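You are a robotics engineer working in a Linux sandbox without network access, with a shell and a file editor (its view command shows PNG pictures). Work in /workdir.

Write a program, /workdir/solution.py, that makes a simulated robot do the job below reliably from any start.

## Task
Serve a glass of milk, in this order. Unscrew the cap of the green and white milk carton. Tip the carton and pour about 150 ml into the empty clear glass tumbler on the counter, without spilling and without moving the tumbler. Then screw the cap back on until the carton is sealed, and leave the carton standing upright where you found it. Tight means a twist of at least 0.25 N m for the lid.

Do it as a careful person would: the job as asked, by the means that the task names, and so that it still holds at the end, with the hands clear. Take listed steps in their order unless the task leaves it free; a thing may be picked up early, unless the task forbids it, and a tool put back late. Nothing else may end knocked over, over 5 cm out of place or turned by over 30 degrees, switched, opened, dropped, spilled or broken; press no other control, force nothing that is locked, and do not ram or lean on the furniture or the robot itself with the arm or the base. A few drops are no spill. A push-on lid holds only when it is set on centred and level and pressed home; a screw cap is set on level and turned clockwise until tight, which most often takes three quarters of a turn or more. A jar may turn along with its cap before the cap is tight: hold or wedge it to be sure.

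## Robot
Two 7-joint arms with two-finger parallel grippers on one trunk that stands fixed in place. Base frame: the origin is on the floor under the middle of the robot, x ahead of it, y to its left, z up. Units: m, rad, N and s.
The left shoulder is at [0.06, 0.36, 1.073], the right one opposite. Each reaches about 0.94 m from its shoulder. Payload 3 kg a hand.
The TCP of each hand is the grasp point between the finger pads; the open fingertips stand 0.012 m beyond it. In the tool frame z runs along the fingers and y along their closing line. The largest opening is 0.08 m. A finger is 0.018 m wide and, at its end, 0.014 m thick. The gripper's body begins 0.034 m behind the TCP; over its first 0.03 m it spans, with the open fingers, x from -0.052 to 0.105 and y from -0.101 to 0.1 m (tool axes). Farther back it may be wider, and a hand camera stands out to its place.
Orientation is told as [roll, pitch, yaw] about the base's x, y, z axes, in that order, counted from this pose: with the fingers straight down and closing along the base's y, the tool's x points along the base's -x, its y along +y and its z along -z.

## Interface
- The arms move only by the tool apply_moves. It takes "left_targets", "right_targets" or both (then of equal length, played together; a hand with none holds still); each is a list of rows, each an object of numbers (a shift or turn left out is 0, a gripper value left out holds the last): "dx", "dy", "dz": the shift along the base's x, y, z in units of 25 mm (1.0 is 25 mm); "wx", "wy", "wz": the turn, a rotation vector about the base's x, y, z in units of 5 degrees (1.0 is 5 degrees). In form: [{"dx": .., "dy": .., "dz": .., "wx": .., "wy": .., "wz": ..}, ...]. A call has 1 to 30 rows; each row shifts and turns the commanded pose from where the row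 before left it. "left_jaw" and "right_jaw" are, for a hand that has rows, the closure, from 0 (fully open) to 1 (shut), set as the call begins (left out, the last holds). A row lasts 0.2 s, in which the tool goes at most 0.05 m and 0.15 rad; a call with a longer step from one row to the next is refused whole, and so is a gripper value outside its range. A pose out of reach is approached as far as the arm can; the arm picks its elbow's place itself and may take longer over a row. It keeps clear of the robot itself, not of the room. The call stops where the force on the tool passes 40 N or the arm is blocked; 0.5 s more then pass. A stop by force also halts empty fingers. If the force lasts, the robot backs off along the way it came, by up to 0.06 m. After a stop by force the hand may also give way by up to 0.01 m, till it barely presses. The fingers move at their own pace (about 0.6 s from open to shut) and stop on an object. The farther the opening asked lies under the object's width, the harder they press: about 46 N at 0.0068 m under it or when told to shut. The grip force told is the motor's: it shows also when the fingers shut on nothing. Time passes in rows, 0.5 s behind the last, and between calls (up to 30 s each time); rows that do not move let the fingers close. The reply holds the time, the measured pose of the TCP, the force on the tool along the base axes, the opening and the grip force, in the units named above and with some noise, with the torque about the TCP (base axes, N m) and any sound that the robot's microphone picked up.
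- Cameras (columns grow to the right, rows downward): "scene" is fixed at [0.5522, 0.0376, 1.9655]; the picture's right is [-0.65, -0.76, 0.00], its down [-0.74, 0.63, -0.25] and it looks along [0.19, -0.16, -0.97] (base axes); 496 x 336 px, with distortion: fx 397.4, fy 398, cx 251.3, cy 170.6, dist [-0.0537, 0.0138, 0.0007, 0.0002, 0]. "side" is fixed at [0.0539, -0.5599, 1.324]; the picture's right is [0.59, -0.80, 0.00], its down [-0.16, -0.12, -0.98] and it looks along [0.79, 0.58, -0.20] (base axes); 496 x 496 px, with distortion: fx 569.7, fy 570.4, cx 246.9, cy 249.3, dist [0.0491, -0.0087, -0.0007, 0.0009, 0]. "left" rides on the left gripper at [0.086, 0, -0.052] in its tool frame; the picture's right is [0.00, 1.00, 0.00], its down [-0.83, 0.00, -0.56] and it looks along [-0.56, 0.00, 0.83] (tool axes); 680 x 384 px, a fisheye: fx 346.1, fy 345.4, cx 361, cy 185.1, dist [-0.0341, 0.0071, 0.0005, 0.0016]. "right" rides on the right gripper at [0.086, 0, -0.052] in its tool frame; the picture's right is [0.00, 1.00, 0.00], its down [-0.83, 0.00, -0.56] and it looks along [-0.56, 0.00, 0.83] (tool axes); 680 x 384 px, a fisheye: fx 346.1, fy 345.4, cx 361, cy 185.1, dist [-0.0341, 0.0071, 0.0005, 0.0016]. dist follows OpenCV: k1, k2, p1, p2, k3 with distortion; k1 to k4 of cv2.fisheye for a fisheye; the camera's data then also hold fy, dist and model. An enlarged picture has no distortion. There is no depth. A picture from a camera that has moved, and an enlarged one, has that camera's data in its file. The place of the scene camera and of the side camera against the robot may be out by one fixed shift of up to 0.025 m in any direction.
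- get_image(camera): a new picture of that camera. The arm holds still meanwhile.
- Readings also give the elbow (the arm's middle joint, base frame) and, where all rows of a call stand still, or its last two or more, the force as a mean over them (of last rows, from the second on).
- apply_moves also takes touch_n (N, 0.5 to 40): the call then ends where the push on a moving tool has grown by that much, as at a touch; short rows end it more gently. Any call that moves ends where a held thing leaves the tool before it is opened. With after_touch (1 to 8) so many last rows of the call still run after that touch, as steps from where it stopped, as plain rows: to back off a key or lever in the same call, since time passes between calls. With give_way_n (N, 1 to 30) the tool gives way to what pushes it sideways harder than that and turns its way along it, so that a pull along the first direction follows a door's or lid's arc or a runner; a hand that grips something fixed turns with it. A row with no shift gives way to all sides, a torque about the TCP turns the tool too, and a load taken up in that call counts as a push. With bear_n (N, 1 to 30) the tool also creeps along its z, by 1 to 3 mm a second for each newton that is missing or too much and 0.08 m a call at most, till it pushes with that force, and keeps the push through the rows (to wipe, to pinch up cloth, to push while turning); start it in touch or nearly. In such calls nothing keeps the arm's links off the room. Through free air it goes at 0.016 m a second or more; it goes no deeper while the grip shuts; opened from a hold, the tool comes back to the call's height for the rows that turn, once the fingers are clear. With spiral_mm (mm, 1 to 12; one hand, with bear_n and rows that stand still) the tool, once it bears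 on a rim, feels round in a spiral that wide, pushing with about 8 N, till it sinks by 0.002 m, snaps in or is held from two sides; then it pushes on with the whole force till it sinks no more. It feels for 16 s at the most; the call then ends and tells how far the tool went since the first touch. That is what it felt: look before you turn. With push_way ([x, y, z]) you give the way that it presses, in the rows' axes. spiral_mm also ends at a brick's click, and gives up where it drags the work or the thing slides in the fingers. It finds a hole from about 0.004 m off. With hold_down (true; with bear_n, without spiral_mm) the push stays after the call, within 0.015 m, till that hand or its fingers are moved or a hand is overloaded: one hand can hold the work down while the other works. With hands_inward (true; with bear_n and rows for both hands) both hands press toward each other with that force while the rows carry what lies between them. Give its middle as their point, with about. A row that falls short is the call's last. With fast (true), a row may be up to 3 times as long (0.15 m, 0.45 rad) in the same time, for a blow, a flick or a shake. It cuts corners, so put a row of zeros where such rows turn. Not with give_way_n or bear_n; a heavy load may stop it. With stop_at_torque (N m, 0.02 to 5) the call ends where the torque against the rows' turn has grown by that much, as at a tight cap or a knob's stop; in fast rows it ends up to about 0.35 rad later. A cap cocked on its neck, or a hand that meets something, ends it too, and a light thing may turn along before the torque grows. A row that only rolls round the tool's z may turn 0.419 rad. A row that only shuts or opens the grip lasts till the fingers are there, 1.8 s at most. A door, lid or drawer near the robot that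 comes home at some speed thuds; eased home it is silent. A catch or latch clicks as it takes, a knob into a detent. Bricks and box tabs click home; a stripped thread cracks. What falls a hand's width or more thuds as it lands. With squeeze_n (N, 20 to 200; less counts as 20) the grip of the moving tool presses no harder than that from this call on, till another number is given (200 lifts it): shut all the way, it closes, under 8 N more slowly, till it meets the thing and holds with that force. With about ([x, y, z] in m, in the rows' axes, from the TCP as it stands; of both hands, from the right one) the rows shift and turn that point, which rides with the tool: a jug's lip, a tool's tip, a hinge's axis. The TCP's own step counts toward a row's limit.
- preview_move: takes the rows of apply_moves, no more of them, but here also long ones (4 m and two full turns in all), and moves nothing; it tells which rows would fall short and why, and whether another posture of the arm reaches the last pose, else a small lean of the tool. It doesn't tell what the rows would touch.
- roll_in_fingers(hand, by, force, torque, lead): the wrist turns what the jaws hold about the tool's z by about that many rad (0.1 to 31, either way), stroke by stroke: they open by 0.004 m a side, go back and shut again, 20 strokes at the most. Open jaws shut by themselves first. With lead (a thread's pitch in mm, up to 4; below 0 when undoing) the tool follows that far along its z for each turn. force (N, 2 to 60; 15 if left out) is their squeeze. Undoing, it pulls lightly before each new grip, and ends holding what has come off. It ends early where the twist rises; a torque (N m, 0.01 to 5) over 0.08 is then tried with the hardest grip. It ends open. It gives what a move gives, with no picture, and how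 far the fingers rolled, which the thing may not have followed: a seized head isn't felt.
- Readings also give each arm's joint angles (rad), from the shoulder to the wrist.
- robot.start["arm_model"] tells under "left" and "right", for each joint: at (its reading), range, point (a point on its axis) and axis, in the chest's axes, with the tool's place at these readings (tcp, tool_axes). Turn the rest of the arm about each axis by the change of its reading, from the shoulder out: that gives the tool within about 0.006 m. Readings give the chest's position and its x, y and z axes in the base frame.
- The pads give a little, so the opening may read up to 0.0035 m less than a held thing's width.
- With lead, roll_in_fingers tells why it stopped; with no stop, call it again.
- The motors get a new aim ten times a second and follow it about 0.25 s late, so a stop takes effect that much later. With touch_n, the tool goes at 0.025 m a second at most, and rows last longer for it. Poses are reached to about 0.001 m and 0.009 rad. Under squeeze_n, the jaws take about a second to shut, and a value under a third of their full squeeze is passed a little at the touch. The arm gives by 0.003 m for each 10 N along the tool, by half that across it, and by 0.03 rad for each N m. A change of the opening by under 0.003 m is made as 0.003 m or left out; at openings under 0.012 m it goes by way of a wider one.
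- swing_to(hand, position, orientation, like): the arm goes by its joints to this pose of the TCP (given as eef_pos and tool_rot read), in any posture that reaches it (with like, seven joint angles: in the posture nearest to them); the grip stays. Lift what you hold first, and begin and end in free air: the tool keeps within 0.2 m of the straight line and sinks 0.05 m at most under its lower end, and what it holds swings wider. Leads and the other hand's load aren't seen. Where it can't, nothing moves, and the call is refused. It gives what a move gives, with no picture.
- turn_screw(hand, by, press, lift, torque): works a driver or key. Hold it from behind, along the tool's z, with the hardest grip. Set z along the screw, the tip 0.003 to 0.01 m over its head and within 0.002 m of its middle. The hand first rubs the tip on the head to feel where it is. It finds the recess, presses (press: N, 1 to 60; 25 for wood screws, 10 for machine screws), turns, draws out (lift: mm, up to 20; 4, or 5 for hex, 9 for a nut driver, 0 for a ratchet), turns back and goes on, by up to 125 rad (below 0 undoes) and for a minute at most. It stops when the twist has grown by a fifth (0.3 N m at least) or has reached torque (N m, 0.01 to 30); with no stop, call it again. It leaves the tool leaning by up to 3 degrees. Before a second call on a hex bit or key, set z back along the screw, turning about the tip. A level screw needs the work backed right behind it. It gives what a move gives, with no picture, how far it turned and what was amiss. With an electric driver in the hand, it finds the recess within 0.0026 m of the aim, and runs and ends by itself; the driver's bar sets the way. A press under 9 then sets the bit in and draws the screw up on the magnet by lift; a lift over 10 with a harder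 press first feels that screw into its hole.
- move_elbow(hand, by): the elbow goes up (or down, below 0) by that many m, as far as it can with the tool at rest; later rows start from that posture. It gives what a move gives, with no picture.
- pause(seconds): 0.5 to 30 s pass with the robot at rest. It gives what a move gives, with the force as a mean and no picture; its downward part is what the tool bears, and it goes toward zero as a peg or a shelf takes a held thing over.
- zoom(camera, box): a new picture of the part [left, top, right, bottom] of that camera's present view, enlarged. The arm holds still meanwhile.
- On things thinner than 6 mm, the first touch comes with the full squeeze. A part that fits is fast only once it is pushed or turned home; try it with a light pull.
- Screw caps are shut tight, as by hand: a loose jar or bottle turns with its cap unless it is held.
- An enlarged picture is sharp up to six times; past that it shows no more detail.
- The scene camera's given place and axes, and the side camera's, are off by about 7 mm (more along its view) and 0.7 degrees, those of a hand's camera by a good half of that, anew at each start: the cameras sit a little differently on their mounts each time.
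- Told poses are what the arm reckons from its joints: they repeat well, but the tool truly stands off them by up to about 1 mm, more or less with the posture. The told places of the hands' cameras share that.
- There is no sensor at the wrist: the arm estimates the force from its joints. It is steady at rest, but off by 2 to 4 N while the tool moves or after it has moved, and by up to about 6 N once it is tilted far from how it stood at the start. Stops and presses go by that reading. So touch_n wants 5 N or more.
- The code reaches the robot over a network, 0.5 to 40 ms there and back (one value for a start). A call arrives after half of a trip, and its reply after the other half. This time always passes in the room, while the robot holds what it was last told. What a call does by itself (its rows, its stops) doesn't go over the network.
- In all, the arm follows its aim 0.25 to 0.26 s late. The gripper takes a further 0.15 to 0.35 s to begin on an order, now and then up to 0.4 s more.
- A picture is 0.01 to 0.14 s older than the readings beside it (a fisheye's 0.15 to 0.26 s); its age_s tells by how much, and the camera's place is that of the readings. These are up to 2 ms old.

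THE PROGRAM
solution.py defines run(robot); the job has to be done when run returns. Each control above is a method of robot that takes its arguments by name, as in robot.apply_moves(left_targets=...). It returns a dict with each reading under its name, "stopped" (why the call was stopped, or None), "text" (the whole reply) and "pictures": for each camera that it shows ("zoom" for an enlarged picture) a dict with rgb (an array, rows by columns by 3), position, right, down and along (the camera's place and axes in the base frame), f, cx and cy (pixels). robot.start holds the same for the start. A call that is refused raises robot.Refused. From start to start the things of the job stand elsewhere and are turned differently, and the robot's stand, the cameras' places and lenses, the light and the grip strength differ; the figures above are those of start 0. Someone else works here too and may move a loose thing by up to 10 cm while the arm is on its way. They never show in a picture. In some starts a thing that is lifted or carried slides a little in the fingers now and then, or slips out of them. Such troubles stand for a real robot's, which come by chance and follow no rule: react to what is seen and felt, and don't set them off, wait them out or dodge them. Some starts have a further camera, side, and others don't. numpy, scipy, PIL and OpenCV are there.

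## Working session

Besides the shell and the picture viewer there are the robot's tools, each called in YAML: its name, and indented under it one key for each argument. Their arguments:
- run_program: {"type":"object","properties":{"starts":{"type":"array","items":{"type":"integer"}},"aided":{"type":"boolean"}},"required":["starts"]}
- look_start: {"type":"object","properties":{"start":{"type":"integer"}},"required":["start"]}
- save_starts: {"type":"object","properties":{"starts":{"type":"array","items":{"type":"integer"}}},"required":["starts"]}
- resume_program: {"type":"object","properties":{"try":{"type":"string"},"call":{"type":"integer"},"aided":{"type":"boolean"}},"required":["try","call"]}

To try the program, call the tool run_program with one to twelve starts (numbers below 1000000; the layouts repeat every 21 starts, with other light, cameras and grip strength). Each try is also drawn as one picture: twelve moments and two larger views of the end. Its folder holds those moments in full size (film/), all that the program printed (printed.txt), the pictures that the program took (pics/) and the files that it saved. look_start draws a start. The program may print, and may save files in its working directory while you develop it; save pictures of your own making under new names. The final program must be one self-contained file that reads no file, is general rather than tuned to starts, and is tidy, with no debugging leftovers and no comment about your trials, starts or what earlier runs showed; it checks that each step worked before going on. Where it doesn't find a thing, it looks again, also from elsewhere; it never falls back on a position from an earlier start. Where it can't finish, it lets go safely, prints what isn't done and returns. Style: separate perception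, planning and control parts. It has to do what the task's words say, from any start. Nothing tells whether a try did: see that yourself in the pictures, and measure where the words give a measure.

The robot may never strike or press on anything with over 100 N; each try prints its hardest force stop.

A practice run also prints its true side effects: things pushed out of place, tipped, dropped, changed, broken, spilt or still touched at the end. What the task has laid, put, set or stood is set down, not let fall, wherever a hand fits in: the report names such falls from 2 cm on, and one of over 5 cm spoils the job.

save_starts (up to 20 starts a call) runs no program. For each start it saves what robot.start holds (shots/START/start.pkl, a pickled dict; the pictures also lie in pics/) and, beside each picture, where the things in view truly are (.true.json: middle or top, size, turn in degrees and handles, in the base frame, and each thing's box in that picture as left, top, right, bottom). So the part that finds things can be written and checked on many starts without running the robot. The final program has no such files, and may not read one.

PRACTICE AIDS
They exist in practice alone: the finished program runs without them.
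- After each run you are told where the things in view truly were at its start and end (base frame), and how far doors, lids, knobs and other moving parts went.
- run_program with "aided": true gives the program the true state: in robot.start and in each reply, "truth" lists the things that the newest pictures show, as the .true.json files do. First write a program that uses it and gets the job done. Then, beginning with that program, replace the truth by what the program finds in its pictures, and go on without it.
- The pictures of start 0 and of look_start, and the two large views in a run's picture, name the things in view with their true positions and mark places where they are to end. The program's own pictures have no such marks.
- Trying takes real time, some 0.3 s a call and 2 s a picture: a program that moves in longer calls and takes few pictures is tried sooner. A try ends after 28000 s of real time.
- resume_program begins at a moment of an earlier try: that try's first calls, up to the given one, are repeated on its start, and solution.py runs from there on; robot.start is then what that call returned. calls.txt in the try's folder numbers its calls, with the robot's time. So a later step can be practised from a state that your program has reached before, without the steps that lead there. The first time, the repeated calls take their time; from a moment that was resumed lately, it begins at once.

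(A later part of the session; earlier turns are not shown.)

```bash
cd /workdir && cat src/e_job.py
```

```text
CAP_OPENING = 0.045
CAP_HOLD = 0.006            # from the neck's top up to the TCP that holds the shut cap
TIGHT = SEALED_TORQUE + 0.17
FULLEST_ML, EMPTIEST_ML = 930.0, 20.0
STOP_DELAY = 0.55           # from the last picture of a pour till the milk stops rising


class Job:
    """The steps of the job.  Each starts from what is done so far, so it can be taken up again after a trouble."""

    def __init__(self, robot):
        self.robot, self.readings = robot, dict(robot.start)
        self.hands = {name: Hand(robot, name, self.readings) for name in HANDS}
        self.planner = Planner(robot.start)
        self.scene = self.overview = self.plan = self.holder = self.helper = None
        self.home = None        # foot of the carton where it was first taken, and the yaw of the grasp there
        self.grip = None        # follows the carton in the fingers while it is held
        self.is_open = False
        self.cap_place = None   # where the cap lies, if that is known
        self.milk = 0.0

    def serve(self):
        for words, step in (("unscrew the cap", self.open_carton), ("pour the milk", self.pour),
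                            ("screw the cap on", self.close_carton), ("put the carton back", self.put_back)):
            try:
                self.persist(step)
            except (Trouble, self.robot.Refused) as trouble:
                print(f"Not done: {words} ({trouble}).")

    def persist(self, step):
        for tries_left in (2, 1, 0):
            try:
                return step()
            except (Trouble, self.robot.Refused) as trouble:
                self.recover(trouble)
                if not tries_left:
                    raise

    def recover(self, trouble):
        """Frees the helper and, unless only the cap has slipped, stands the carton in its place and lets go."""
        if self.plan is None:
            return
        if self.is_open and self.helper.holds(2 * CAP_RADIUS):
            self.park_cap()
        self.withdraw_helper()
        slipped = trouble.hand if isinstance(trouble, Slipped) else None
        if slipped == self.helper.name:
            return
        if self.grip and self.holder.holds(CARTON_SIDE):
            if slipped:
                self.holder.slide = np.array([self.holder.slide[0] - CARRY_LIFT - 0.002, 0.0, 0.0])
                self.holder.go(self.holder.aim)
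            self.holder.go(self.way_home(), speed=0.08)
            self.set_down(beyond=0.03)
        self.release()
        self.holder.rise(self.plan.reach[0, 2])
        self.holder.swing(rest_pose(self.holder.name), self.planner.rest[self.holder.name])

    # Looking round.

    def overhead(self):
        return View(self.robot.get_image(camera="scene")["pictures"]["scene"])

    def survey(self):
        """Finds the counter, the carton and the glass through both hand cameras."""
        glasses = []
        for aside in np.array([(0, 0, 0), (-0.03, 0.04, 0.01), (0.02, -0.03, 0.03)]):
            for hand in self.hands.values():
                hand.go(rest_pose(hand.name))
            self.overview, pictures = self.overhead(), []
            for hand in self.hands.values():
                for pose in survey_poses(hand.name):
                    hand.go(shifted(pose, aside * [1, SIDE[hand.name], 1]))
                    pictures.append((hand.name, hand.picture()))
                hand.go(rest_pose(hand.name))
            mounts, views, spots = calibrate(pictures)
            (x, y, yaw), quality = find_carton(views)
            carton = np.array([x, y, COUNTER_Z])
            glass, margin = (self.scene.glass, np.inf) if self.milk else find_glass(views, hidden=carton_corners(carton, yaw))
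            if quality > 0.38 and (margin > 1.2 or any(np.linalg.norm(glass - other) < 0.005 for other in glasses)):
                for hand in self.hands.values():
                    hand.mount = mounts[hand.name]
                self.scene = Scene(find_edge(views, spots), carton, yaw, glass, spots)
                return
            glasses.append(glass)
        raise Trouble("the carton or the glass is not found")

    # The carton in the holder's fingers.

    def hold_carton(self):
        """Takes the carton, unless it is held, and brings it to where the helper reaches its cap."""
        if not self.grip:
            self.take_carton()
            self.carry(self.plan.carry)

    def take_carton(self):
        doubted = None
        for _ in range(4):
            self.survey()
            plan = self.planner.plan(self.scene, [self.plan.holder] if self.is_open else HANDS)
            if plan is None:
                raise Trouble("no way to hold the carton is found")
            self.plan, self.holder, self.helper = plan, self.hands[plan.holder], self.hands[plan.helper]
            confirmed = doubted is not None and np.linalg.norm(self.scene.carton - doubted) < 0.003
            self.holder.swing(plan.reach[0], plan.ready_posture)
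            if self.reach_carton(confirmed):
                self.holder.shut()
                if self.holder.holds(CARTON_SIDE):
                    foot, yaw = self.home or (self.scene.carton, self.scene.carton_yaw)
                    self.home = foot, plan.reach[2, 3] + wrapped(yaw - plan.reach[2, 3], np.pi / 2)
                    self.grip = GripWatch(self.holder.view(), plan.reach[2], plan.neck)
                    return
                self.holder.open()
            doubted = self.scene.carton
            if self.holder.aim[2] < plan.reach[0, 2]:
                self.holder.go(plan.reach[1::-1], speed=0.1)
            self.holder.swing(rest_pose(plan.holder), self.planner.rest[plan.holder])
        raise Trouble("the carton could not be taken")

    def reach_carton(self, confirmed):
        """Brings the open fingers round the carton, as long as it is seen to stay in its place."""
        ready, stand_off, grasp = self.plan.reach
        for pose, speed in ((stand_off, 0.15), ((stand_off + grasp) / 2, 0.1), (grasp, 0.05)):
            if not confirmed and not carton_unmoved(self.overview, self.overhead(), self.scene.carton):
                return False
            self.holder.go(pose, speed=speed)
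            if not confirmed and pose is stand_off and not carton_seen_at(self.holder.view(), self.scene.carton, grasp[3]):
                return False
        return True

    def check_grip(self):
        """Measures how the carton sits in the fingers and makes up for a slide; tells whether there was one."""
        likeness = self.grip.update(self.holder.picture())
        up, forward, angle = self.grip.slide
        if likeness < 0.45 or np.hypot(up, forward) > 0.012 or abs(angle) > np.radians(10) or not self.holder.holds(CARTON_SIDE):
            raise Slipped(self.holder.name)
        ends = self.plan.neck - [[0, 0, 0], [NECK_HEIGHT, 0, 0]]
        moved = np.linalg.norm(slid(ends, self.grip.slide) - slid(ends, self.holder.slide), axis=1).max() > 0.002
        if moved:
            self.holder.slide = self.grip.slide
            self.holder.go(self.holder.aim, speed=0.05, spin=0.3)
        return moved

    def carry(self, waypoints):
        for pose in np.atleast_2d(waypoints):
            self.holder.go(pose, speed=0.08, spin=0.4)
            self.check_grip()

    def way_home(self):
        return self.planner.way_home(self.holder.name, self.scene, grasp_pose(*self.home, self.plan.neck),
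                                     self.holder.aim, self.holder.read("joint angles"), self.plan.neck)

    def release(self):
        self.holder.open()
        self.grip, self.holder.slide = None, np.zeros(3)

    def set_down(self, beyond):
        """Lowers the carton from just over its place, lets go and backs away."""
        grasp = grasp_pose(*self.home, self.plan.neck)
        self.holder.lower(grasp, beyond)
        self.release()
        self.holder.go(reach_poses(grasp, self.scene)[1], speed=0.08)

    def put_back(self):
        if self.home is None:
            return
        self.hold_carton()
        self.carry(self.way_home())
        self.set_down(beyond=0.008)
        stands = carton_seen_at(self.holder.view(), *self.home)
        self.holder.go(reach_poses(grasp_pose(*self.home, self.plan.neck), self.scene)[0])
        if not (stands or carton_seen_at(self.holder.view(), *self.home)):
            print("The carton is not seen to stand in its place.")

    # The cap.

    def cap_yaws(self):
        """The two opposite yaws of the helper between which it works on the cap, the lower first."""
        return sorted(self.plan.cap_yaw + SIDE[self.helper.name] * np.radians([60, -120]))

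    def sight_neck(self):
        """The top of the neck, as the mean of two opposite views, in which the camera's errors cancel."""
        self.check_grip()
        guess = in_base(self.holder.aim, self.plan.neck)[0]
        for height in (HOVER, HOVER, HOVER - 0.01, HOVER + 0.015):
            sights = [find_spout([self.helper.view_from(down_pose(guess + height * UP, yaw))], guess, not self.is_open)
                      for yaw in self.cap_yaws()]
            (first, second), qualities = zip(*sights)
            if not self.check_grip() and min(qualities) > 0.3 and np.linalg.norm(first - second) < 0.010:
                return np.append((first + second)[:2] / 2, guess[2])
        raise Trouble("the neck of the carton is not seen")

    def withdraw_helper(self):
        self.helper.open(CAP_OPENING)
        self.helper.rise(min(self.helper.aim[2] + 0.12, COUNTER_Z + CAP_TOP + 0.11))
        self.helper.go(rest_pose(self.helper.name))

    def open_carton(self):
        if self.is_open:
            return
        self.hold_carton()
        helper, yaw = self.helper, self.plan.cap_yaw
        helper.open(CAP_OPENING)
        helper.go(down_pose(in_base(self.holder.aim, self.plan.neck)[0] + 2 * HOVER * UP, yaw))
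        neck = self.sight_neck()
        helper.go(down_pose(neck + HOVER * UP, yaw))
        helper.go(down_pose(neck + CAP_HOLD * UP, yaw), speed=0.04)
        for _ in range(2):
            last_joint = helper.read("joint angles")[6]
            stopped = helper.call("roll_in_fingers", hand=helper.name, by=-9.0, force=40, lead=-THREAD_PITCH_MM)
            helper.adopt_pose(last_joint)
            if stopped and "come off" in stopped:
                break
        else:
            raise Trouble("the cap does not come off")
        self.is_open = True
        helper.go(down_pose(neck + HOVER * UP, helper.aim[3]), speed=0.04)
        self.park_cap()
        self.withdraw_helper()

    def cap_route(self, places):
        route, cost = self.planner.cap_route(self.plan, self.scene, places, self.holder.read("joint angles"))
        if cost >= 10:
            raise Trouble("the place of the cap is out of reach")
        return route

    def park_cap(self):
        """Sets the held cap on the counter, and leaves the open fingers just over it."""
        route = self.cap_route(parking_places(self.scene, self.helper.name))[:-1]
        self.cap_place = None
        self.helper.rise(route[0, 2])
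        self.helper.go(route)
        self.helper.lower(shifted(route[-1], -CARRY_LIFT * UP))
        self.helper.open(CAP_OPENING)
        self.helper.go(route[-1], speed=0.05)
        self.cap_place = find_cap(self.helper.view(), np.append(route[-1, :2], COUNTER_Z), 0.02)

    def search_cap(self):
        """Looks over the counter for a cap that is not where it was left."""
        for pose in survey_poses(self.helper.name):
            view = self.helper.view_from(pose)
            place = find_cap(view, np.array([self.scene.edge + 0.1, view.position[1], COUNTER_Z]), 0.25)
            if place is not None and place[0] > self.scene.edge:
                self.withdraw_helper()
                return place
        raise Trouble("the cap is not found")

    def fetch_cap(self):
        """Takes the cap from the counter; a grip from two sides first centres it between the fingers."""
        helper = self.helper
        for _ in range(4):
            if self.cap_place is None:
                self.cap_place = self.search_cap()
            expected, route = self.cap_place, self.cap_route([self.cap_place])
            helper.go(route[:-1])
            self.cap_place = find_cap(helper.view(), expected, 0.11)
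            if self.cap_place is not None and np.linalg.norm(self.cap_place - expected) < 0.02:
                for pose in route[-2:]:
                    helper.open(CAP_OPENING)
                    helper.go(down_pose(self.cap_place + CAP_GRIP * UP, pose[3]), speed=0.04)
                    helper.shut()
                if helper.holds(2 * CAP_RADIUS):
                    self.cap_place = None
                    helper.go(route[-1], speed=0.05)
                    helper.go(route[-2::-1])
                    return
            self.withdraw_helper()
        raise Trouble("the cap could not be taken")

    def start_thread(self, neck, feel):
        """Sets the cap on the neck and turns it under a light push; a pull then tells whether the thread holds."""
        helper, yaw = self.helper, self.cap_yaws()[1]
        hanging = self.holder.read("contact_force")[2]
        helper.go(down_pose(neck + (CAP_GRIP + 0.005) * UP, yaw), speed=0.04)
        helper.lower(down_pose(neck + (CAP_HOLD + 0.002) * UP, yaw), beyond=0.002)
        last_joint = helper.read("joint angles")[6]
        helper.move(np.zeros((3, 6)), bear_n=6)
        if feel and helper.read("eef_pos")[2] > neck[2] + CAP_HOLD + 0.003:
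            helper.move(np.zeros((3, 6)), bear_n=6, spiral_mm=4)
        helper.move([[0, 0, 0, 0, 0, -0.14]] * 10, bear_n=6, stop_at_torque=0.35)
        helper.move([[0, 0, 0.0016, 0, 0, 0]] * 4)
        holds = self.holder.read("contact_force")[2] > hanging + 4
        if holds:
            helper.move([[0, 0, -0.002, 0, 0, 0]] * 2)
        helper.adopt_pose(last_joint)
        return holds

    def tighten(self):
        """Turns the cap home in strokes and lets go of it; returns how far it went (rad)."""
        helper, (low, high) = self.helper, self.cap_yaws()
        moment = lambda: helper.read("moment")[2]
        turned = high - helper.aim[3]
        for _ in range(5):
            slack, twist, yaw, last_joint = [moment()], 0.0, helper.aim[3], helper.read("joint angles")[6]
            while yaw > low and twist < TIGHT:
                step = np.radians(8 if twist < 0.15 else 4)
                helper.move([[0, 0, -step / (2 * np.pi) * THREAD_PITCH_MM / 1000, 0, 0, -step]])
                yaw, turned, twist = yaw - step, turned + step, moment() - np.median(slack)
                if twist < 0.15:
                    slack.append(moment())
            loaded = moment()
            helper.open(CAP_OPENING)
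            helper.adopt_pose(last_joint)
            if twist >= TIGHT and loaded - moment() > SEALED_TORQUE + 0.05:
                return turned
            helper.go(down_pose(helper.aim[:3], high))
            helper.shut()
            if not helper.holds(2 * CAP_RADIUS):
                break
        raise Trouble("the cap does not get tight")

    def close_carton(self):
        for attempt in range(4):
            if not self.is_open:
                return
            self.hold_carton()
            self.fetch_cap()
            neck = self.sight_neck()
            if self.start_thread(neck, feel=attempt > 0):
                self.is_open = False
                cocked = self.tighten() < np.radians(150)
                self.withdraw_helper()
                if cocked:
                    self.open_carton()
            else:
                self.park_cap()
                self.withdraw_helper()
        if self.is_open:
            raise Trouble("the cap does not take the thread")

    # The pour.

    def pour(self):
        doubted = False
        for _ in range(4):
            if self.milk:
                return
            if not self.is_open:
                raise Trouble("the carton is shut")
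            self.hold_carton()
            expected = self.scene.glass
            way = self.planner.pouring(self.holder.name, self.scene, self.holder.aim, self.holder.read("joint angles"), self.plan.neck)
            if way.cost >= 10:
                raise Trouble("the glass is out of reach")
            views = [self.helper.view_from(pose) for pose in way.watch[1:]]
            found = find_glass(views, (expected[:2] - 0.15, expected[:2] + 0.15))[0]
            if np.linalg.norm(found - expected) > 0.008:
                self.scene.glass, doubted = found, False
            else:
                self.visit_glass(way, None if doubted else find_rim(views[1], expected))
                doubted = True
            self.helper.go(way.watch[1::-1])
        if not self.milk:
            raise Trouble("the glass is not found")

    def visit_glass(self, way, rim):
        """Brings the carton to the glass, pours if the rim has stayed as it was seen, and comes back."""
        for reached in (1, 2):
            self.carry(way.approach[reached])
            if rim:
                foot, quality = find_rim(self.helper.view(), self.scene.glass)
                if quality < 0.7 * rim[1] or np.linalg.norm(foot - rim[0]) > 0.005:
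                    break
        else:
            self.fill_glass(lambda tilt: pour_pose(self.holder.name, self.scene.glass, way.yaw, tilt, self.plan.neck))
        self.carry(way.approach[reached - 1::-1])

    def fill_glass(self, pose_at):
        holder, left = self.holder, FULLEST_ML
        tilt = lambda: abs(holder.aim[5] - np.pi)
        try:
            self.carry([pose_at(angle) for angle in np.radians([18, 36])])
            gauge = LevelGauge(self.helper.view(), self.scene.glass)
            for _ in range(3):
                left = self.tip(gauge, pose_at, left)
                holder.go(pose_at(max(tilt() - np.radians(30), np.radians(36))))
                holder.call("pause", seconds=1.0)
                level, clearness = gauge.read(self.helper.picture(), self.milk + 70)
                self.milk = level if clearness > 0.3 else self.milk
                if self.milk > WANTED_ML - 12 or left <= EMPTIEST_ML:
                    break
                left += 60
        finally:
            holder.go([pose_at(angle) for angle in np.linspace(tilt(), 0, 4)[1:]], spin=0.5)
        self.check_grip()
        if abs(self.milk - WANTED_ML) > 25:
            print(f"The glass holds about {self.milk:.0f} ml.")

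    def tip(self, gauge, pose_at, left):
        """Tilts on, step by step, till the milk is about to reach its mark; left is what the carton holds at a tilt."""
        times, levels = [], []
        for step in itertools.count():
            if left <= EMPTIEST_ML:
                return left
            left -= 25 if self.milk < 60 else 10
            self.holder.go(pose_at(tilt_holding(left)))
            level, clearness = gauge.read(self.helper.picture(), self.milk + 70)
            if clearness > 0.35 or self.milk:
                self.milk = max(self.milk, level)
                times.append(self.readings["clock"])
                levels.append(level)
            elif step % 3 == 2:
                self.check_grip()
            if len(levels) >= 3:
                rate, level = np.polyfit(np.array(times[-4:]) - times[-1], levels[-4:], 1)
                spare = (WANTED_ML - level) / max(rate, 5.0) - STOP_DELAY
                if spare < 0.75:
                    time.sleep(max(spare, 0.0))
                    return left
            if self.milk >= WANTED_ML:
                return left


def run(robot):
    Job(robot).serve()
```

```bash
cd /workdir && cat src/b_see.py
```

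```text
# ----------------------------------------------------------------------------- perception

class View:
    """One picture with its camera; mount is the camera's shift and turn from its told place."""

    def __init__(self, picture, mount=np.zeros(6)):
        self.picture, self.mount = picture, mount
        self.rgb = np.asarray(picture["rgb"], np.float32)
        self.log = np.log(self.rgb + 12)
        self.grey = self.log.mean(2)
        axes = nearest_rotation(np.column_stack([picture["right"], picture["down"], picture["along"]]))
        self.position = np.asarray(picture["position"], float) + axes @ mount[:3]
        self.axes = axes @ turn(mount[3:])
        self.focal = np.array([picture["f"], picture.get("fy", picture["f"])])
        self.centre = np.array([picture["cx"], picture["cy"]])
        self.dist = np.asarray(picture.get("dist", np.zeros(5)), float)
        self.fisheye = picture.get("model") == "fisheye"

    def project(self, points):
        x, y, z = np.moveaxis((points - self.position) @ self.axes, -1, 0)
        k = self.dist
        if self.fisheye:
            off = np.hypot(x, y) + 1e-12
            angle = np.arctan2(off, z)
            scale = angle * np.polyval([*k[3::-1], 1], angle ** 2) / off
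            flat = x * scale, y * scale
        else:
            x, y = x / np.maximum(z, 1e-6), y / np.maximum(z, 1e-6)
            r2 = np.minimum(x * x + y * y, 2.0)
            scale = np.polyval([k[4], k[1], k[0], 1], r2)
            flat = (x * scale + 2 * k[2] * x * y + k[3] * (r2 + 2 * x * x),
                    y * scale + 2 * k[3] * x * y + k[2] * (r2 + 2 * y * y))
        return np.stack(flat, -1) * self.focal + self.centre

    def shows(self, pixels):
        inside = np.all((pixels > 2) & (pixels < np.array(self.grey.shape[::-1]) - 3), -1)
        return inside & (np.linalg.norm((pixels - self.centre) / self.focal, axis=-1) < 0.97)

    def sample(self, image, points):
        """Values of one of this view's images at a table of points, and where they are in sight."""
        pixels = self.project(points).astype(np.float32)
        return cv2.remap(image, pixels, None, cv2.INTER_LINEAR), self.shows(pixels)


def level_grid(low, high, z, step):
    """Points of a level plane: rows go along x and columns along y."""
    x, y = np.meshgrid(np.arange(low[0], high[0], step), np.arange(low[1], high[1], step), indexing="ij")
    return np.stack([x, y, np.full_like(x, z)], -1)


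def blur(image, sigma):
    return cv2.GaussianBlur(image, (0, 0), sigma)


def summit(scores):
    """Row and column of the highest score, to a fraction of a step; None if it is on the border."""
    row, column = np.unravel_index(np.argmax(scores), scores.shape)
    if not (0 < row < scores.shape[0] - 1 and 0 < column < scores.shape[1] - 1):
        return None
    lines = scores[row - 1:row + 2, column], scores[row, column - 1:column + 2]
    return np.array([row, column]) + [(a - c) / (2 * (a - 2 * b + c) - 1e-12) for a, b, c in lines]


def counter_pattern(view, grid):
    flat, seen = view.sample(view.grey, grid)
    return blur(flat, 0.7) - blur(flat, 6), seen


def pattern_matches(views, reach):
    """Rows (view, view, place in the one, place in the other) of spots of the counter's pattern."""
    step, half = 0.0015, 14
    grid = level_grid(*WORKTOP, COUNTER_Z, step)
    patterns, seen = zip(*(counter_pattern(view, grid) for view in views))
    wide = half + int(reach / step)
    matches = []
    for row, column in itertools.product(*(range(wide, size - wide, 2 * half) for size in grid.shape[:2])):
        patch, window = (np.s_[row - k:row + k + 1, column - k:column + k + 1] for k in (half, wide))
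        for a, b in itertools.combinations([k for k in range(len(views)) if seen[k][window].all()], 2):
            scores = cv2.matchTemplate(patterns[b][window], patterns[a][patch], cv2.TM_CCOEFF_NORMED)
            best = summit(scores)
            if best is not None and scores.max() > 0.75:
                place = grid[row, column]
                matches.append((a, b, place, place + step * np.append(best - wide + half, 0)))
    return matches


def calibrate(pictures):
    """Mounts of the hand cameras that make their pictures of the counter agree.

    pictures lists (hand, picture).  Returns the mounts, the corrected views and the spots that agree.
    """
    count = len(pictures)
    spread = np.concatenate([np.tile([0.003] * 3 + [0.006] * 3, 2), np.tile([0.0005] * 3 + [0.001] * 3, count)])
    owner = np.kron(np.hstack([np.eye(2)[[HANDS.index(hand) for hand, _ in pictures]], np.eye(count)]), np.eye(6))
    owner = owner.reshape(count, 6, -1)
    errors = np.zeros(len(spread))
    corrected = lambda: [View(picture, part @ errors) for (_, picture), part in zip(pictures, owner)]

    def sensitivity(view, place):
        ray = place - view.position
        onto_counter = (np.eye(3) - np.outer(ray / ray[2], UP))[:2]
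        return onto_counter @ np.hstack([view.axes, np.cross(view.axes.T, ray).T])

    for reach, scales in ((0.020, (0.008, 0.004, 0.002, 0.001, 0.001)), (0.006, (0.001, 0.0007, 0.0005, 0.0005))):
        views = corrected()
        matches = pattern_matches(views, reach)
        if len(matches) < 50:
            raise Trouble("the counter is not seen")
        slope = np.array([sensitivity(views[a], p) @ owner[a] - sensitivity(views[b], q) @ owner[b] for a, b, p, q in matches])
        wanted = np.array([(q - p)[:2] for _, _, p, q in matches]) + slope @ errors
        for scale in scales:
            miss = np.linalg.norm(slope @ errors - wanted, axis=1)
            weight = np.repeat(1 / (scale ** 2 * (1 + (miss / scale) ** 2) ** 2), 2) / 4
            rows = slope.reshape(-1, len(errors))
            errors = np.linalg.solve(rows.T * weight @ rows + np.diag(spread ** -2), rows.T * weight @ wanted.ravel())
    spots = np.array([match[2] for match, off in zip(matches, miss) if off < 0.001])
    return dict(zip(HANDS, errors[:12].reshape(2, 6))), corrected(), spots


def edge_offsets(view, pixels, reach, thin):
    """For each stretch of an outline: its normal, how far along it an edge lies (px), and how clear that is."""
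    along = unit(np.gradient(pixels, axis=1))
    normal = np.stack([-along[..., 1], along[..., 0]], -1)
    offsets = np.arange(-int(2 * reach) - 6, int(2 * reach) + 7) / 2
    places = (pixels[:, :, None] + offsets[:, None] * normal[:, :, None]).astype(np.float32)
    colours = cv2.remap(view.rgb, places.reshape(-1, len(offsets), 2), None, cv2.INTER_LINEAR, None, cv2.BORDER_REPLICATE)
    profile = colours.reshape(places.shape[:3] + (3,)).mean(1)
    change = np.linalg.norm(ndimage.gaussian_filter1d(profile, 2.0, axis=1, order=1 + thin), axis=2)
    change *= (5 + 10 * thin) / (np.linalg.norm(ndimage.gaussian_filter1d(profile, 4.0, axis=1), axis=2) + 40)
    best = np.argmax((change * np.exp(-0.5 * (offsets / reach) ** 2))[:, 5:-5], 1) + 5
    rows = np.arange(len(best))
    for _ in range(2):
        best += np.argmax([change[rows, best + k] for k in (-1, 0, 1)], 0) - 1
    a, b, c = (change[rows, best + k] for k in (-1, 0, 1))
    peak = (b >= a) & (b >= c)
    return normal, offsets[best] + peak * (a - c) / (4 * (a - 2 * b + c) - 1e-9), peak * b / (b + 0.1)


def fit_outline(views, outline, guess, spread, reaches, thin=False):
    """Parameters that lay an outline onto the edges (or thin lines) in the views, and how well they do.

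    outline(parameters, view) gives stretches of points and which of them face the camera.
    spread is the uncertainty of the guess and reaches are the distances (m) searched in turn.
    """
    guess, spread = np.array(guess, float), np.array(spread, float)
    change = np.zeros(len(guess))
    for reach in reaches:
        slopes, offsets, clear, scales = [], [], [], []
        for view in views:
            points, facing = outline(guess + change * spread, view)
            pixels = view.project(points)
            keep = facing & view.shows(pixels).all(1)
            if not keep.any():
                continue
            scale = max(reach * view.focal[0] / np.linalg.norm(points[keep].mean((0, 1)) - view.position), 1.5)
            normal, offset, clearness = edge_offsets(view, pixels[keep], scale, thin)
            moved = [view.project(outline(guess + (change + 0.01 * e) * spread, view)[0][keep]) for e in np.eye(len(guess))]
            slopes.append(np.sum((moved - pixels[keep]) * normal, -1).mean(-1).T / 0.01)
            offsets.append(offset)
            clear.append(clearness)
            scales.append(np.full(len(offset), scale))
        if not slopes:
            return guess, 0.0
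        slope, offset, clearness, scale = map(np.concatenate, (slopes, offsets, clear, scales))
        wanted = offset + slope @ change
        for tolerance in (scale, scale / 2, scale / 2, scale / 3, scale / 3):
            weight = clearness / (tolerance ** 2 * (1 + ((slope @ change - wanted) / tolerance) ** 2) ** 2)
            change = np.linalg.solve(slope.T * weight @ slope + np.eye(len(guess)), slope.T * weight @ wanted)
    return guess + change * spread, np.mean(clearness * (np.abs(slope @ change - wanted) < scale / 2))


def stretches(start, end, count):
    share = (np.arange(count)[:, None] + np.linspace(0.1, 0.9, 6)) / count
    return start + share[..., None] * (end - start)


def arcs(centre, radius, count):
    return circle(centre, radius, 6 * count).reshape(count, 6, 3)


def carton_outline(parameters, view):
    """Edges of a carton that stands at x, y and yaw."""
    x, y, yaw = parameters
    half, rounding, top = CARTON_SIDE / 2, CARTON_ROUNDING, CARTON_HEIGHT
    foot, parts, facing = np.array([x, y, COUNTER_Z]), [], []
    normals = heading(yaw + np.pi / 2 * np.arange(4))
    lit = normals @ (view.position - foot) > half
    above = view.position[2] > COUNTER_Z + top + 0.05
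    for k, (normal, across) in enumerate(zip(normals, np.roll(normals, -1, 0))):
        corner = foot + (half - rounding) * (normal + across)
        aside = unit(np.cross(UP, corner - view.position))
        corner = corner + rounding * aside * np.sign(aside @ (normal + across))
        side = stretches(foot + half * normal - 0.027 * across, foot + half * normal + 0.027 * across, 3)
        parts += [stretches(corner + 0.01 * UP, corner + 0.2 * UP, 8), side + top * UP, side]
        facing += [lit[k] != lit[(k + 1) % 4]] * 8 + [above and not lit[k]] * 3 + [lit[k]] * 3
    return np.concatenate(parts), np.array(facing)


def greenness(view):
    return np.clip((view.log[..., 1] - np.maximum(view.log[..., 0], view.log[..., 2]) - 0.08) / 0.15, 0, 1)


def find_carton(views):
    """x, y and yaw of the standing carton, from its green square top and then its edges; None if unseen."""
    step = 0.003
    grid = level_grid(*WORKTOP, COUNTER_Z + CARTON_HEIGHT, step)
    green, seen = map(np.array, zip(*(view.sample(greenness(view), grid) for view in views)))
    share = ((green * seen).sum(0) / np.maximum(seen.sum(0), len(views) / 4)).astype(np.float32) ** 2
    local = level_grid((-20 * step,) * 2, (20.5 * step,) * 2, 0, step)
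    yaws, scores = np.radians(np.arange(-45, 45, 5)), []
    for yaw in yaws:
        out = np.abs(local @ heading([yaw, yaw + np.pi / 2]).T).max(-1) - CARTON_SIDE / 2
        inside, around = out < 0, (out > 0) & (out < 0.012)
        scores.append(cv2.filter2D(share, -1, inside / inside.sum() - around / around.sum()))
    k, row, column = np.unravel_index(np.argmax(scores), np.shape(scores))
    away = unit(grid[row, column, :2] - np.mean([view.position[:2] for view in views], 0))
    fits = [fit_outline(views, carton_outline, [*(grid[row, column, :2] + depth * away), yaws[k]], (0.015, 0.015, 0.15),
                        (0.008, 0.008, 0.005, 0.003, 0.002)) for depth in (0, 0.012, 0.024, 0.036, 0.048)]
    place, quality = max(fits, key=lambda fit: fit[1])
    return place, quality


def carton_corners(foot, yaw):
    ring = foot + CARTON_SIDE / np.sqrt(2) * heading(yaw + np.pi / 4 + np.pi / 2 * np.arange(4))
    return np.vstack([ring, ring + CARTON_HEIGHT * UP])


def carton_seen_at(view, foot, yaw):
    """Whether a near view shows the carton standing at that place."""
    place, quality = fit_outline([view], carton_outline, [*foot[:2], yaw], (0.005, 0.005, 0.05), (0.006, 0.004, 0.002, 0.0012))
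    return quality > 0.3 and np.linalg.norm(place[:2] - foot[:2]) < 0.007


def carton_unmoved(before, now, foot):
    """Whether two pictures of a fixed camera show the green top of the carton at the same place."""
    top = foot + CARTON_HEIGHT * UP
    scale, middle = before.focal[0] / np.linalg.norm(top - before.position), tuple(before.project(top))
    size, reach = int(0.13 * scale), 4
    patch = cv2.getRectSubPix(greenness(before), (size, size), middle)
    window = cv2.getRectSubPix(greenness(now), (size + 2 * reach, size + 2 * reach), middle)
    scores = cv2.matchTemplate(window, patch, cv2.TM_CCOEFF_NORMED)
    best = summit(scores)
    return best is not None and scores.max() > 0.75 and np.linalg.norm(best - reach) < 0.003 * scale


def find_edge(views, spots):
    """x of the counter's front: where the bright band ends that lies just ahead of its pattern."""
    front = np.percentile(spots[:, 0], 5)
    grid = level_grid((front - 0.06, -0.3), (front + 0.04, 0.3), COUNTER_Z, 0.002)
    flat, seen = map(np.hstack, zip(*(view.sample(view.grey, grid) for view in views)))
    slope = np.gradient(flat, axis=0)[:, seen.all(0)]
    return grid[np.argmin(np.median(slope, 1)), 0, 0] - EDGE_BAND


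def open_view(view, hidden):
    """1 where the picture is not covered by the body that has these corners."""
    mask = np.ones(view.grey.shape, np.float32)
    if hidden is not None:
        cv2.fillConvexPoly(mask, cv2.convexHull(view.project(hidden).astype(np.int32)), 0)
    return mask


def rim_scores(views, grid, hidden):
    """For each point of a grid at the height of the glass's rim: how well thin lines ring it."""
    step = grid[1, 0, 0] - grid[0, 0, 0]
    half = int(RIM_RADIUS / step) + 3
    x, y = np.mgrid[-half:half + 1, -half:half + 1] * step
    ring = np.exp(-0.5 * ((np.hypot(x, y) - RIM_RADIUS) / 0.0012) ** 2)
    ring, double = ring / ring.sum(), 2 * np.arctan2(y, x)
    lines, cover = 0, 0
    for view in views:
        flat, seen = view.sample(view.grey, grid)
        seen = seen * view.sample(open_view(view, hidden), grid)[0]
        xx, xy, yy = (ndimage.gaussian_filter(flat, 0.0014 / step, order=order) for order in ((2, 0), (1, 1), (0, 2)))
        line = np.array([xx - yy, 2 * xy]) * np.sign(xx + yy)
        lines, cover = lines + seen * line / np.sqrt(np.sum(line ** 2, 0) + 0.03 ** 2), cover + seen
    around = lambda image, weights: cv2.filter2D(image, -1, weights, borderType=cv2.BORDER_CONSTANT)
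    return ((around(lines[0], ring * np.cos(double)) + around(lines[1], ring * np.sin(double)))
            / np.sqrt(len(views) * (around(cover, ring) + 0.1 * len(views))))


def rim_outline(parameters, view):
    return arcs([*parameters, COUNTER_Z + RIM_HEIGHT], RIM_RADIUS, 16), np.ones(16, bool)


def find_glass(views, region=WORKTOP, hidden=None):
    """Middle of the glass's foot, and by what factor its rim outdoes the next best ring."""
    grid = level_grid(*region, COUNTER_Z + RIM_HEIGHT, 0.0015)
    scores = rim_scores(views, grid, hidden)
    best = grid.reshape(-1, 3)[scores.argmax()]
    rival = scores[np.linalg.norm(grid - best, axis=-1) > 0.025].max()
    place, _ = fit_outline(views, rim_outline, best[:2], (0.004, 0.004), (0.004, 0.003, 0.002), thin=True)
    return np.append(place, COUNTER_Z), scores.max() / max(rival, 1e-3)


def find_rim(view, glass):
    """The foot of the glass as one near view has it, from its rim; and the fit's quality."""
    def outline(foot, _):
        return arcs(foot + RIM_HEIGHT * UP, RIM_RADIUS, 16), np.ones(16, bool)
    return fit_outline([view], outline, glass, (0.002, 0.002, 0.003), (0.004, 0.003, 0.002), thin=True)


def slid(points, slide):
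    """Tool-frame points of the carton after a slide: up, forward and a turn about the closing line."""
    up, forward, angle = np.moveaxis(np.asarray(slide, float), -1, 0)[..., None]
    x, y, z = np.atleast_2d(points).T
    cos, sin = np.cos(angle), np.sin(angle)
    return np.stack(np.broadcast_arrays(x * cos + z * sin + up, y, z * cos - x * sin + forward), -1)


class GripWatch:
    """Follows how the carton slides in the fingers, by the print on the face that the holder's camera sees."""

    BLURS = (8.0, 3.0, 1.2)

    def __init__(self, view, grasp, neck):
        self.first, self.grasp, self.slide = view, grasp, np.zeros(3)
        share = np.random.default_rng(0).random((30000, 3))
        face = neck - [NECK_HEIGHT - 0.16, 0.031, CARTON_SIDE / 2] + share * [0.058, 0.062, 0]
        places = in_base(grasp, face)[None]
        sound = view.shows(view.project(places))[0] & (np.linalg.norm(places[0] - view.position, axis=1) > 0.026)
        self.marks = []
        for sigma in self.BLURS:
            values = view.sample(self._ink(view, sigma), places)[0][0]
            keep = np.flatnonzero(sound & (np.abs(values) > np.percentile(np.abs(values[sound]), 70)))[:int(6000 / sigma)]
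            self.marks.append((face[keep], values[keep]))

    @staticmethod
    def _ink(view, sigma):
        paper = view.rgb.min(2)
        return blur(paper, sigma) - blur(paper, 3 * sigma)

    def _likeness(self, ink, marks, slides):
        points, values = marks
        now, seen = self.first.sample(ink, slid(points, np.atleast_2d(slides)) @ pose_axes(self.grasp).T + self.grasp[:3])
        now = now * seen
        return now @ values / np.sqrt(np.sum(now ** 2, 1) * (values @ values) + 1e-9)

    def update(self, picture):
        """Measures the slide in a new picture, and returns how well the print matches (0 to 1)."""
        inks = [self._ink(View(picture), sigma) for sigma in self.BLURS]
        scale = np.array([0.001, 0.001, 0.015])
        steps = np.array(list(itertools.product(np.arange(-12, 3, 1.5), (-2, 0, 2), np.arange(-6, 7, 1.5))))
        tried = self.slide + steps * scale
        fits = []
        for slide in (self.slide, tried[np.argmax(self._likeness(inks[0], self.marks[0], tried))]):
            for ink, marks, sigma in zip(inks, self.marks, self.BLURS):
                simplex = slide / scale + np.vstack([np.zeros(3), np.eye(3)]) * sigma / 8
                fit = optimize.minimize(lambda p: -self._likeness(ink, marks, p * scale)[0], simplex[0], method="Nelder-Mead",
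                                        options=dict(initial_simplex=simplex, xatol=0.03, fatol=1e-3))
                slide = fit.x * scale
            fits.append((slide, -fit.fun))
        self.slide, likeness = max(fits, key=lambda fit: fit[1])
        return likeness


def facing_arc(centre, radius, view, first, last, count):
    """Stretches of a level circle, between two angles (degrees) counted from the side that faces the camera."""
    line = view.position - centre
    angles = np.arctan2(line[1], line[0]) + np.radians(np.linspace(first, last, 6 * count))
    return (centre + radius * heading(angles)).reshape(count, 6, 3)


def find_spout(views, guess, capped):
    """Middle of the top of the upright carton's neck, from the white flange on the green top; and the fit's quality."""
    def outline(neck, view):
        inner = ((neck - CAP_SKIRT * UP, CAP_RADIUS, view, -65, 65, 5) if capped else (neck, NECK_RADIUS, view, 125, 235, 5))
        points = np.concatenate([facing_arc(neck - FLANGE_DROP * UP, FLANGE_RADIUS, view, -100, 100, 10), facing_arc(*inner)])
        return points, np.ones(len(points), bool)

    shifts = level_grid((-0.015, -0.015), (0.015, 0.015), 0, 0.00075).reshape(-1, 3)
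    contrast = 0
    for view, (margin, sign) in itertools.product(views, ((0.0012, 1), (-0.0012, -1))):
        ring = facing_arc(guess - FLANGE_DROP * UP, FLANGE_RADIUS + margin, view, -100, 100, 6).reshape(-1, 3)
        green, seen = view.sample(greenness(view), ring + shifts[:, None])
        contrast = contrast + sign * (green * seen).mean(1)
    return fit_outline(views, outline, guess + shifts[contrast.argmax()], (0.002, 0.002, 0.001), (0.0012, 0.001, 0.0007))


def find_cap(view, guess, reach):
    """Middle of the foot of the cap that lies on the counter within reach of guess; None if it is not seen."""
    step = 0.0007
    grid = level_grid(guess[:2] - reach - 0.03, guess[:2] + reach + 0.03, COUNTER_Z + CAP_HEIGHT / 2, step)
    green, seen = view.sample(greenness(view), grid)
    ray = guess + CAP_HEIGHT / 2 * UP - view.position
    lean, along = CAP_HEIGHT / 2 * np.hypot(*ray[:2]) / abs(ray[2]), unit(ray * [1, 1, 0])
    local = level_grid((-40 * step,) * 2, (40.5 * step,) * 2, 0, step)
    out = np.linalg.norm(local - np.clip(local @ along, -lean, lean)[..., None] * along, axis=-1) - CAP_RADIUS
    inside, around = (out > -0.004) & (out < 0), (out > 0) & (out < 0.004)
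    scores = cv2.filter2D(np.sqrt(green) * seen, -1, inside / inside.sum() - around / around.sum(), borderType=cv2.BORDER_CONSTANT)
    best = summit(scores)
    if best is not None and scores.max() > 0.4:
        return np.append(grid[0, 0, :2] + best * step, COUNTER_Z)


def milk_radius(height):
    """Inner radius of the tumbler at a height over its foot."""
    return 0.0336 + 0.049 * height


def milk_volume(level):
    low, high = milk_radius(GLASS_FLOOR), milk_radius(level)
    return 1e6 * np.pi * (level - GLASS_FLOOR) * (low * low + low * high + high * high) / 3


class LevelGauge:
    """Reads the milk in the glass from a camera that stands still, against a picture of the empty glass.

    The surface draws a line at the same height on the near and on the far wall.
    """

    STEP = 0.0005
    HEIGHTS = np.arange(0.002, 0.082, STEP)

    def __init__(self, empty, glass):
        foot = find_rim(empty, glass)[0]
        self.walls = [np.array([facing_arc(foot + h * UP, milk_radius(h), empty, middle - 55, middle + 55, 10).reshape(-1, 3)
                                for h in self.HEIGHTS]) for middle in (0, 180)]
        self.empty, self.before = empty, self._steps(empty)

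    def _steps(self, view):
        """Change of colour with height, in ten strips of either wall."""
        strips = np.array([view.sample(view.log, wall)[0] for wall in self.walls]).reshape(2, len(self.HEIGHTS), 10, 6, 3).mean(3)
        return 4 * ndimage.gaussian_filter1d(strips, 1.6, axis=1, order=1, mode="nearest")

    def read(self, picture, most):
        """The milk (ml) up to the most that is possible, and how clear its lines are (0 to 1)."""
        steps = self._steps(View({**self.empty.picture, "rgb": picture["rgb"]}, self.empty.mount))
        new = np.minimum(np.linalg.norm(steps, axis=-1), np.linalg.norm(steps - self.before, axis=-1))
        new = np.maximum(new - 0.01, 0) / (new + 0.08)
        rows, strips = np.arange(len(self.HEIGHTS))[:, None], np.arange(10)
        near, far = (np.max([ndimage.map_coordinates(wall, np.broadcast_arrays(rows + slant * (strips - 4.5), strips), order=1).mean(1)
                             for slant in np.arange(-0.8, 0.81, 0.2)], 0) for wall in new)
        score = (near + ndimage.maximum_filter1d(far, 9)) / 2
        volumes = milk_volume(self.HEIGHTS)
        best = np.argmax(score * (volumes > 12) * (volumes < most))
        return volumes[best], score[best]
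```

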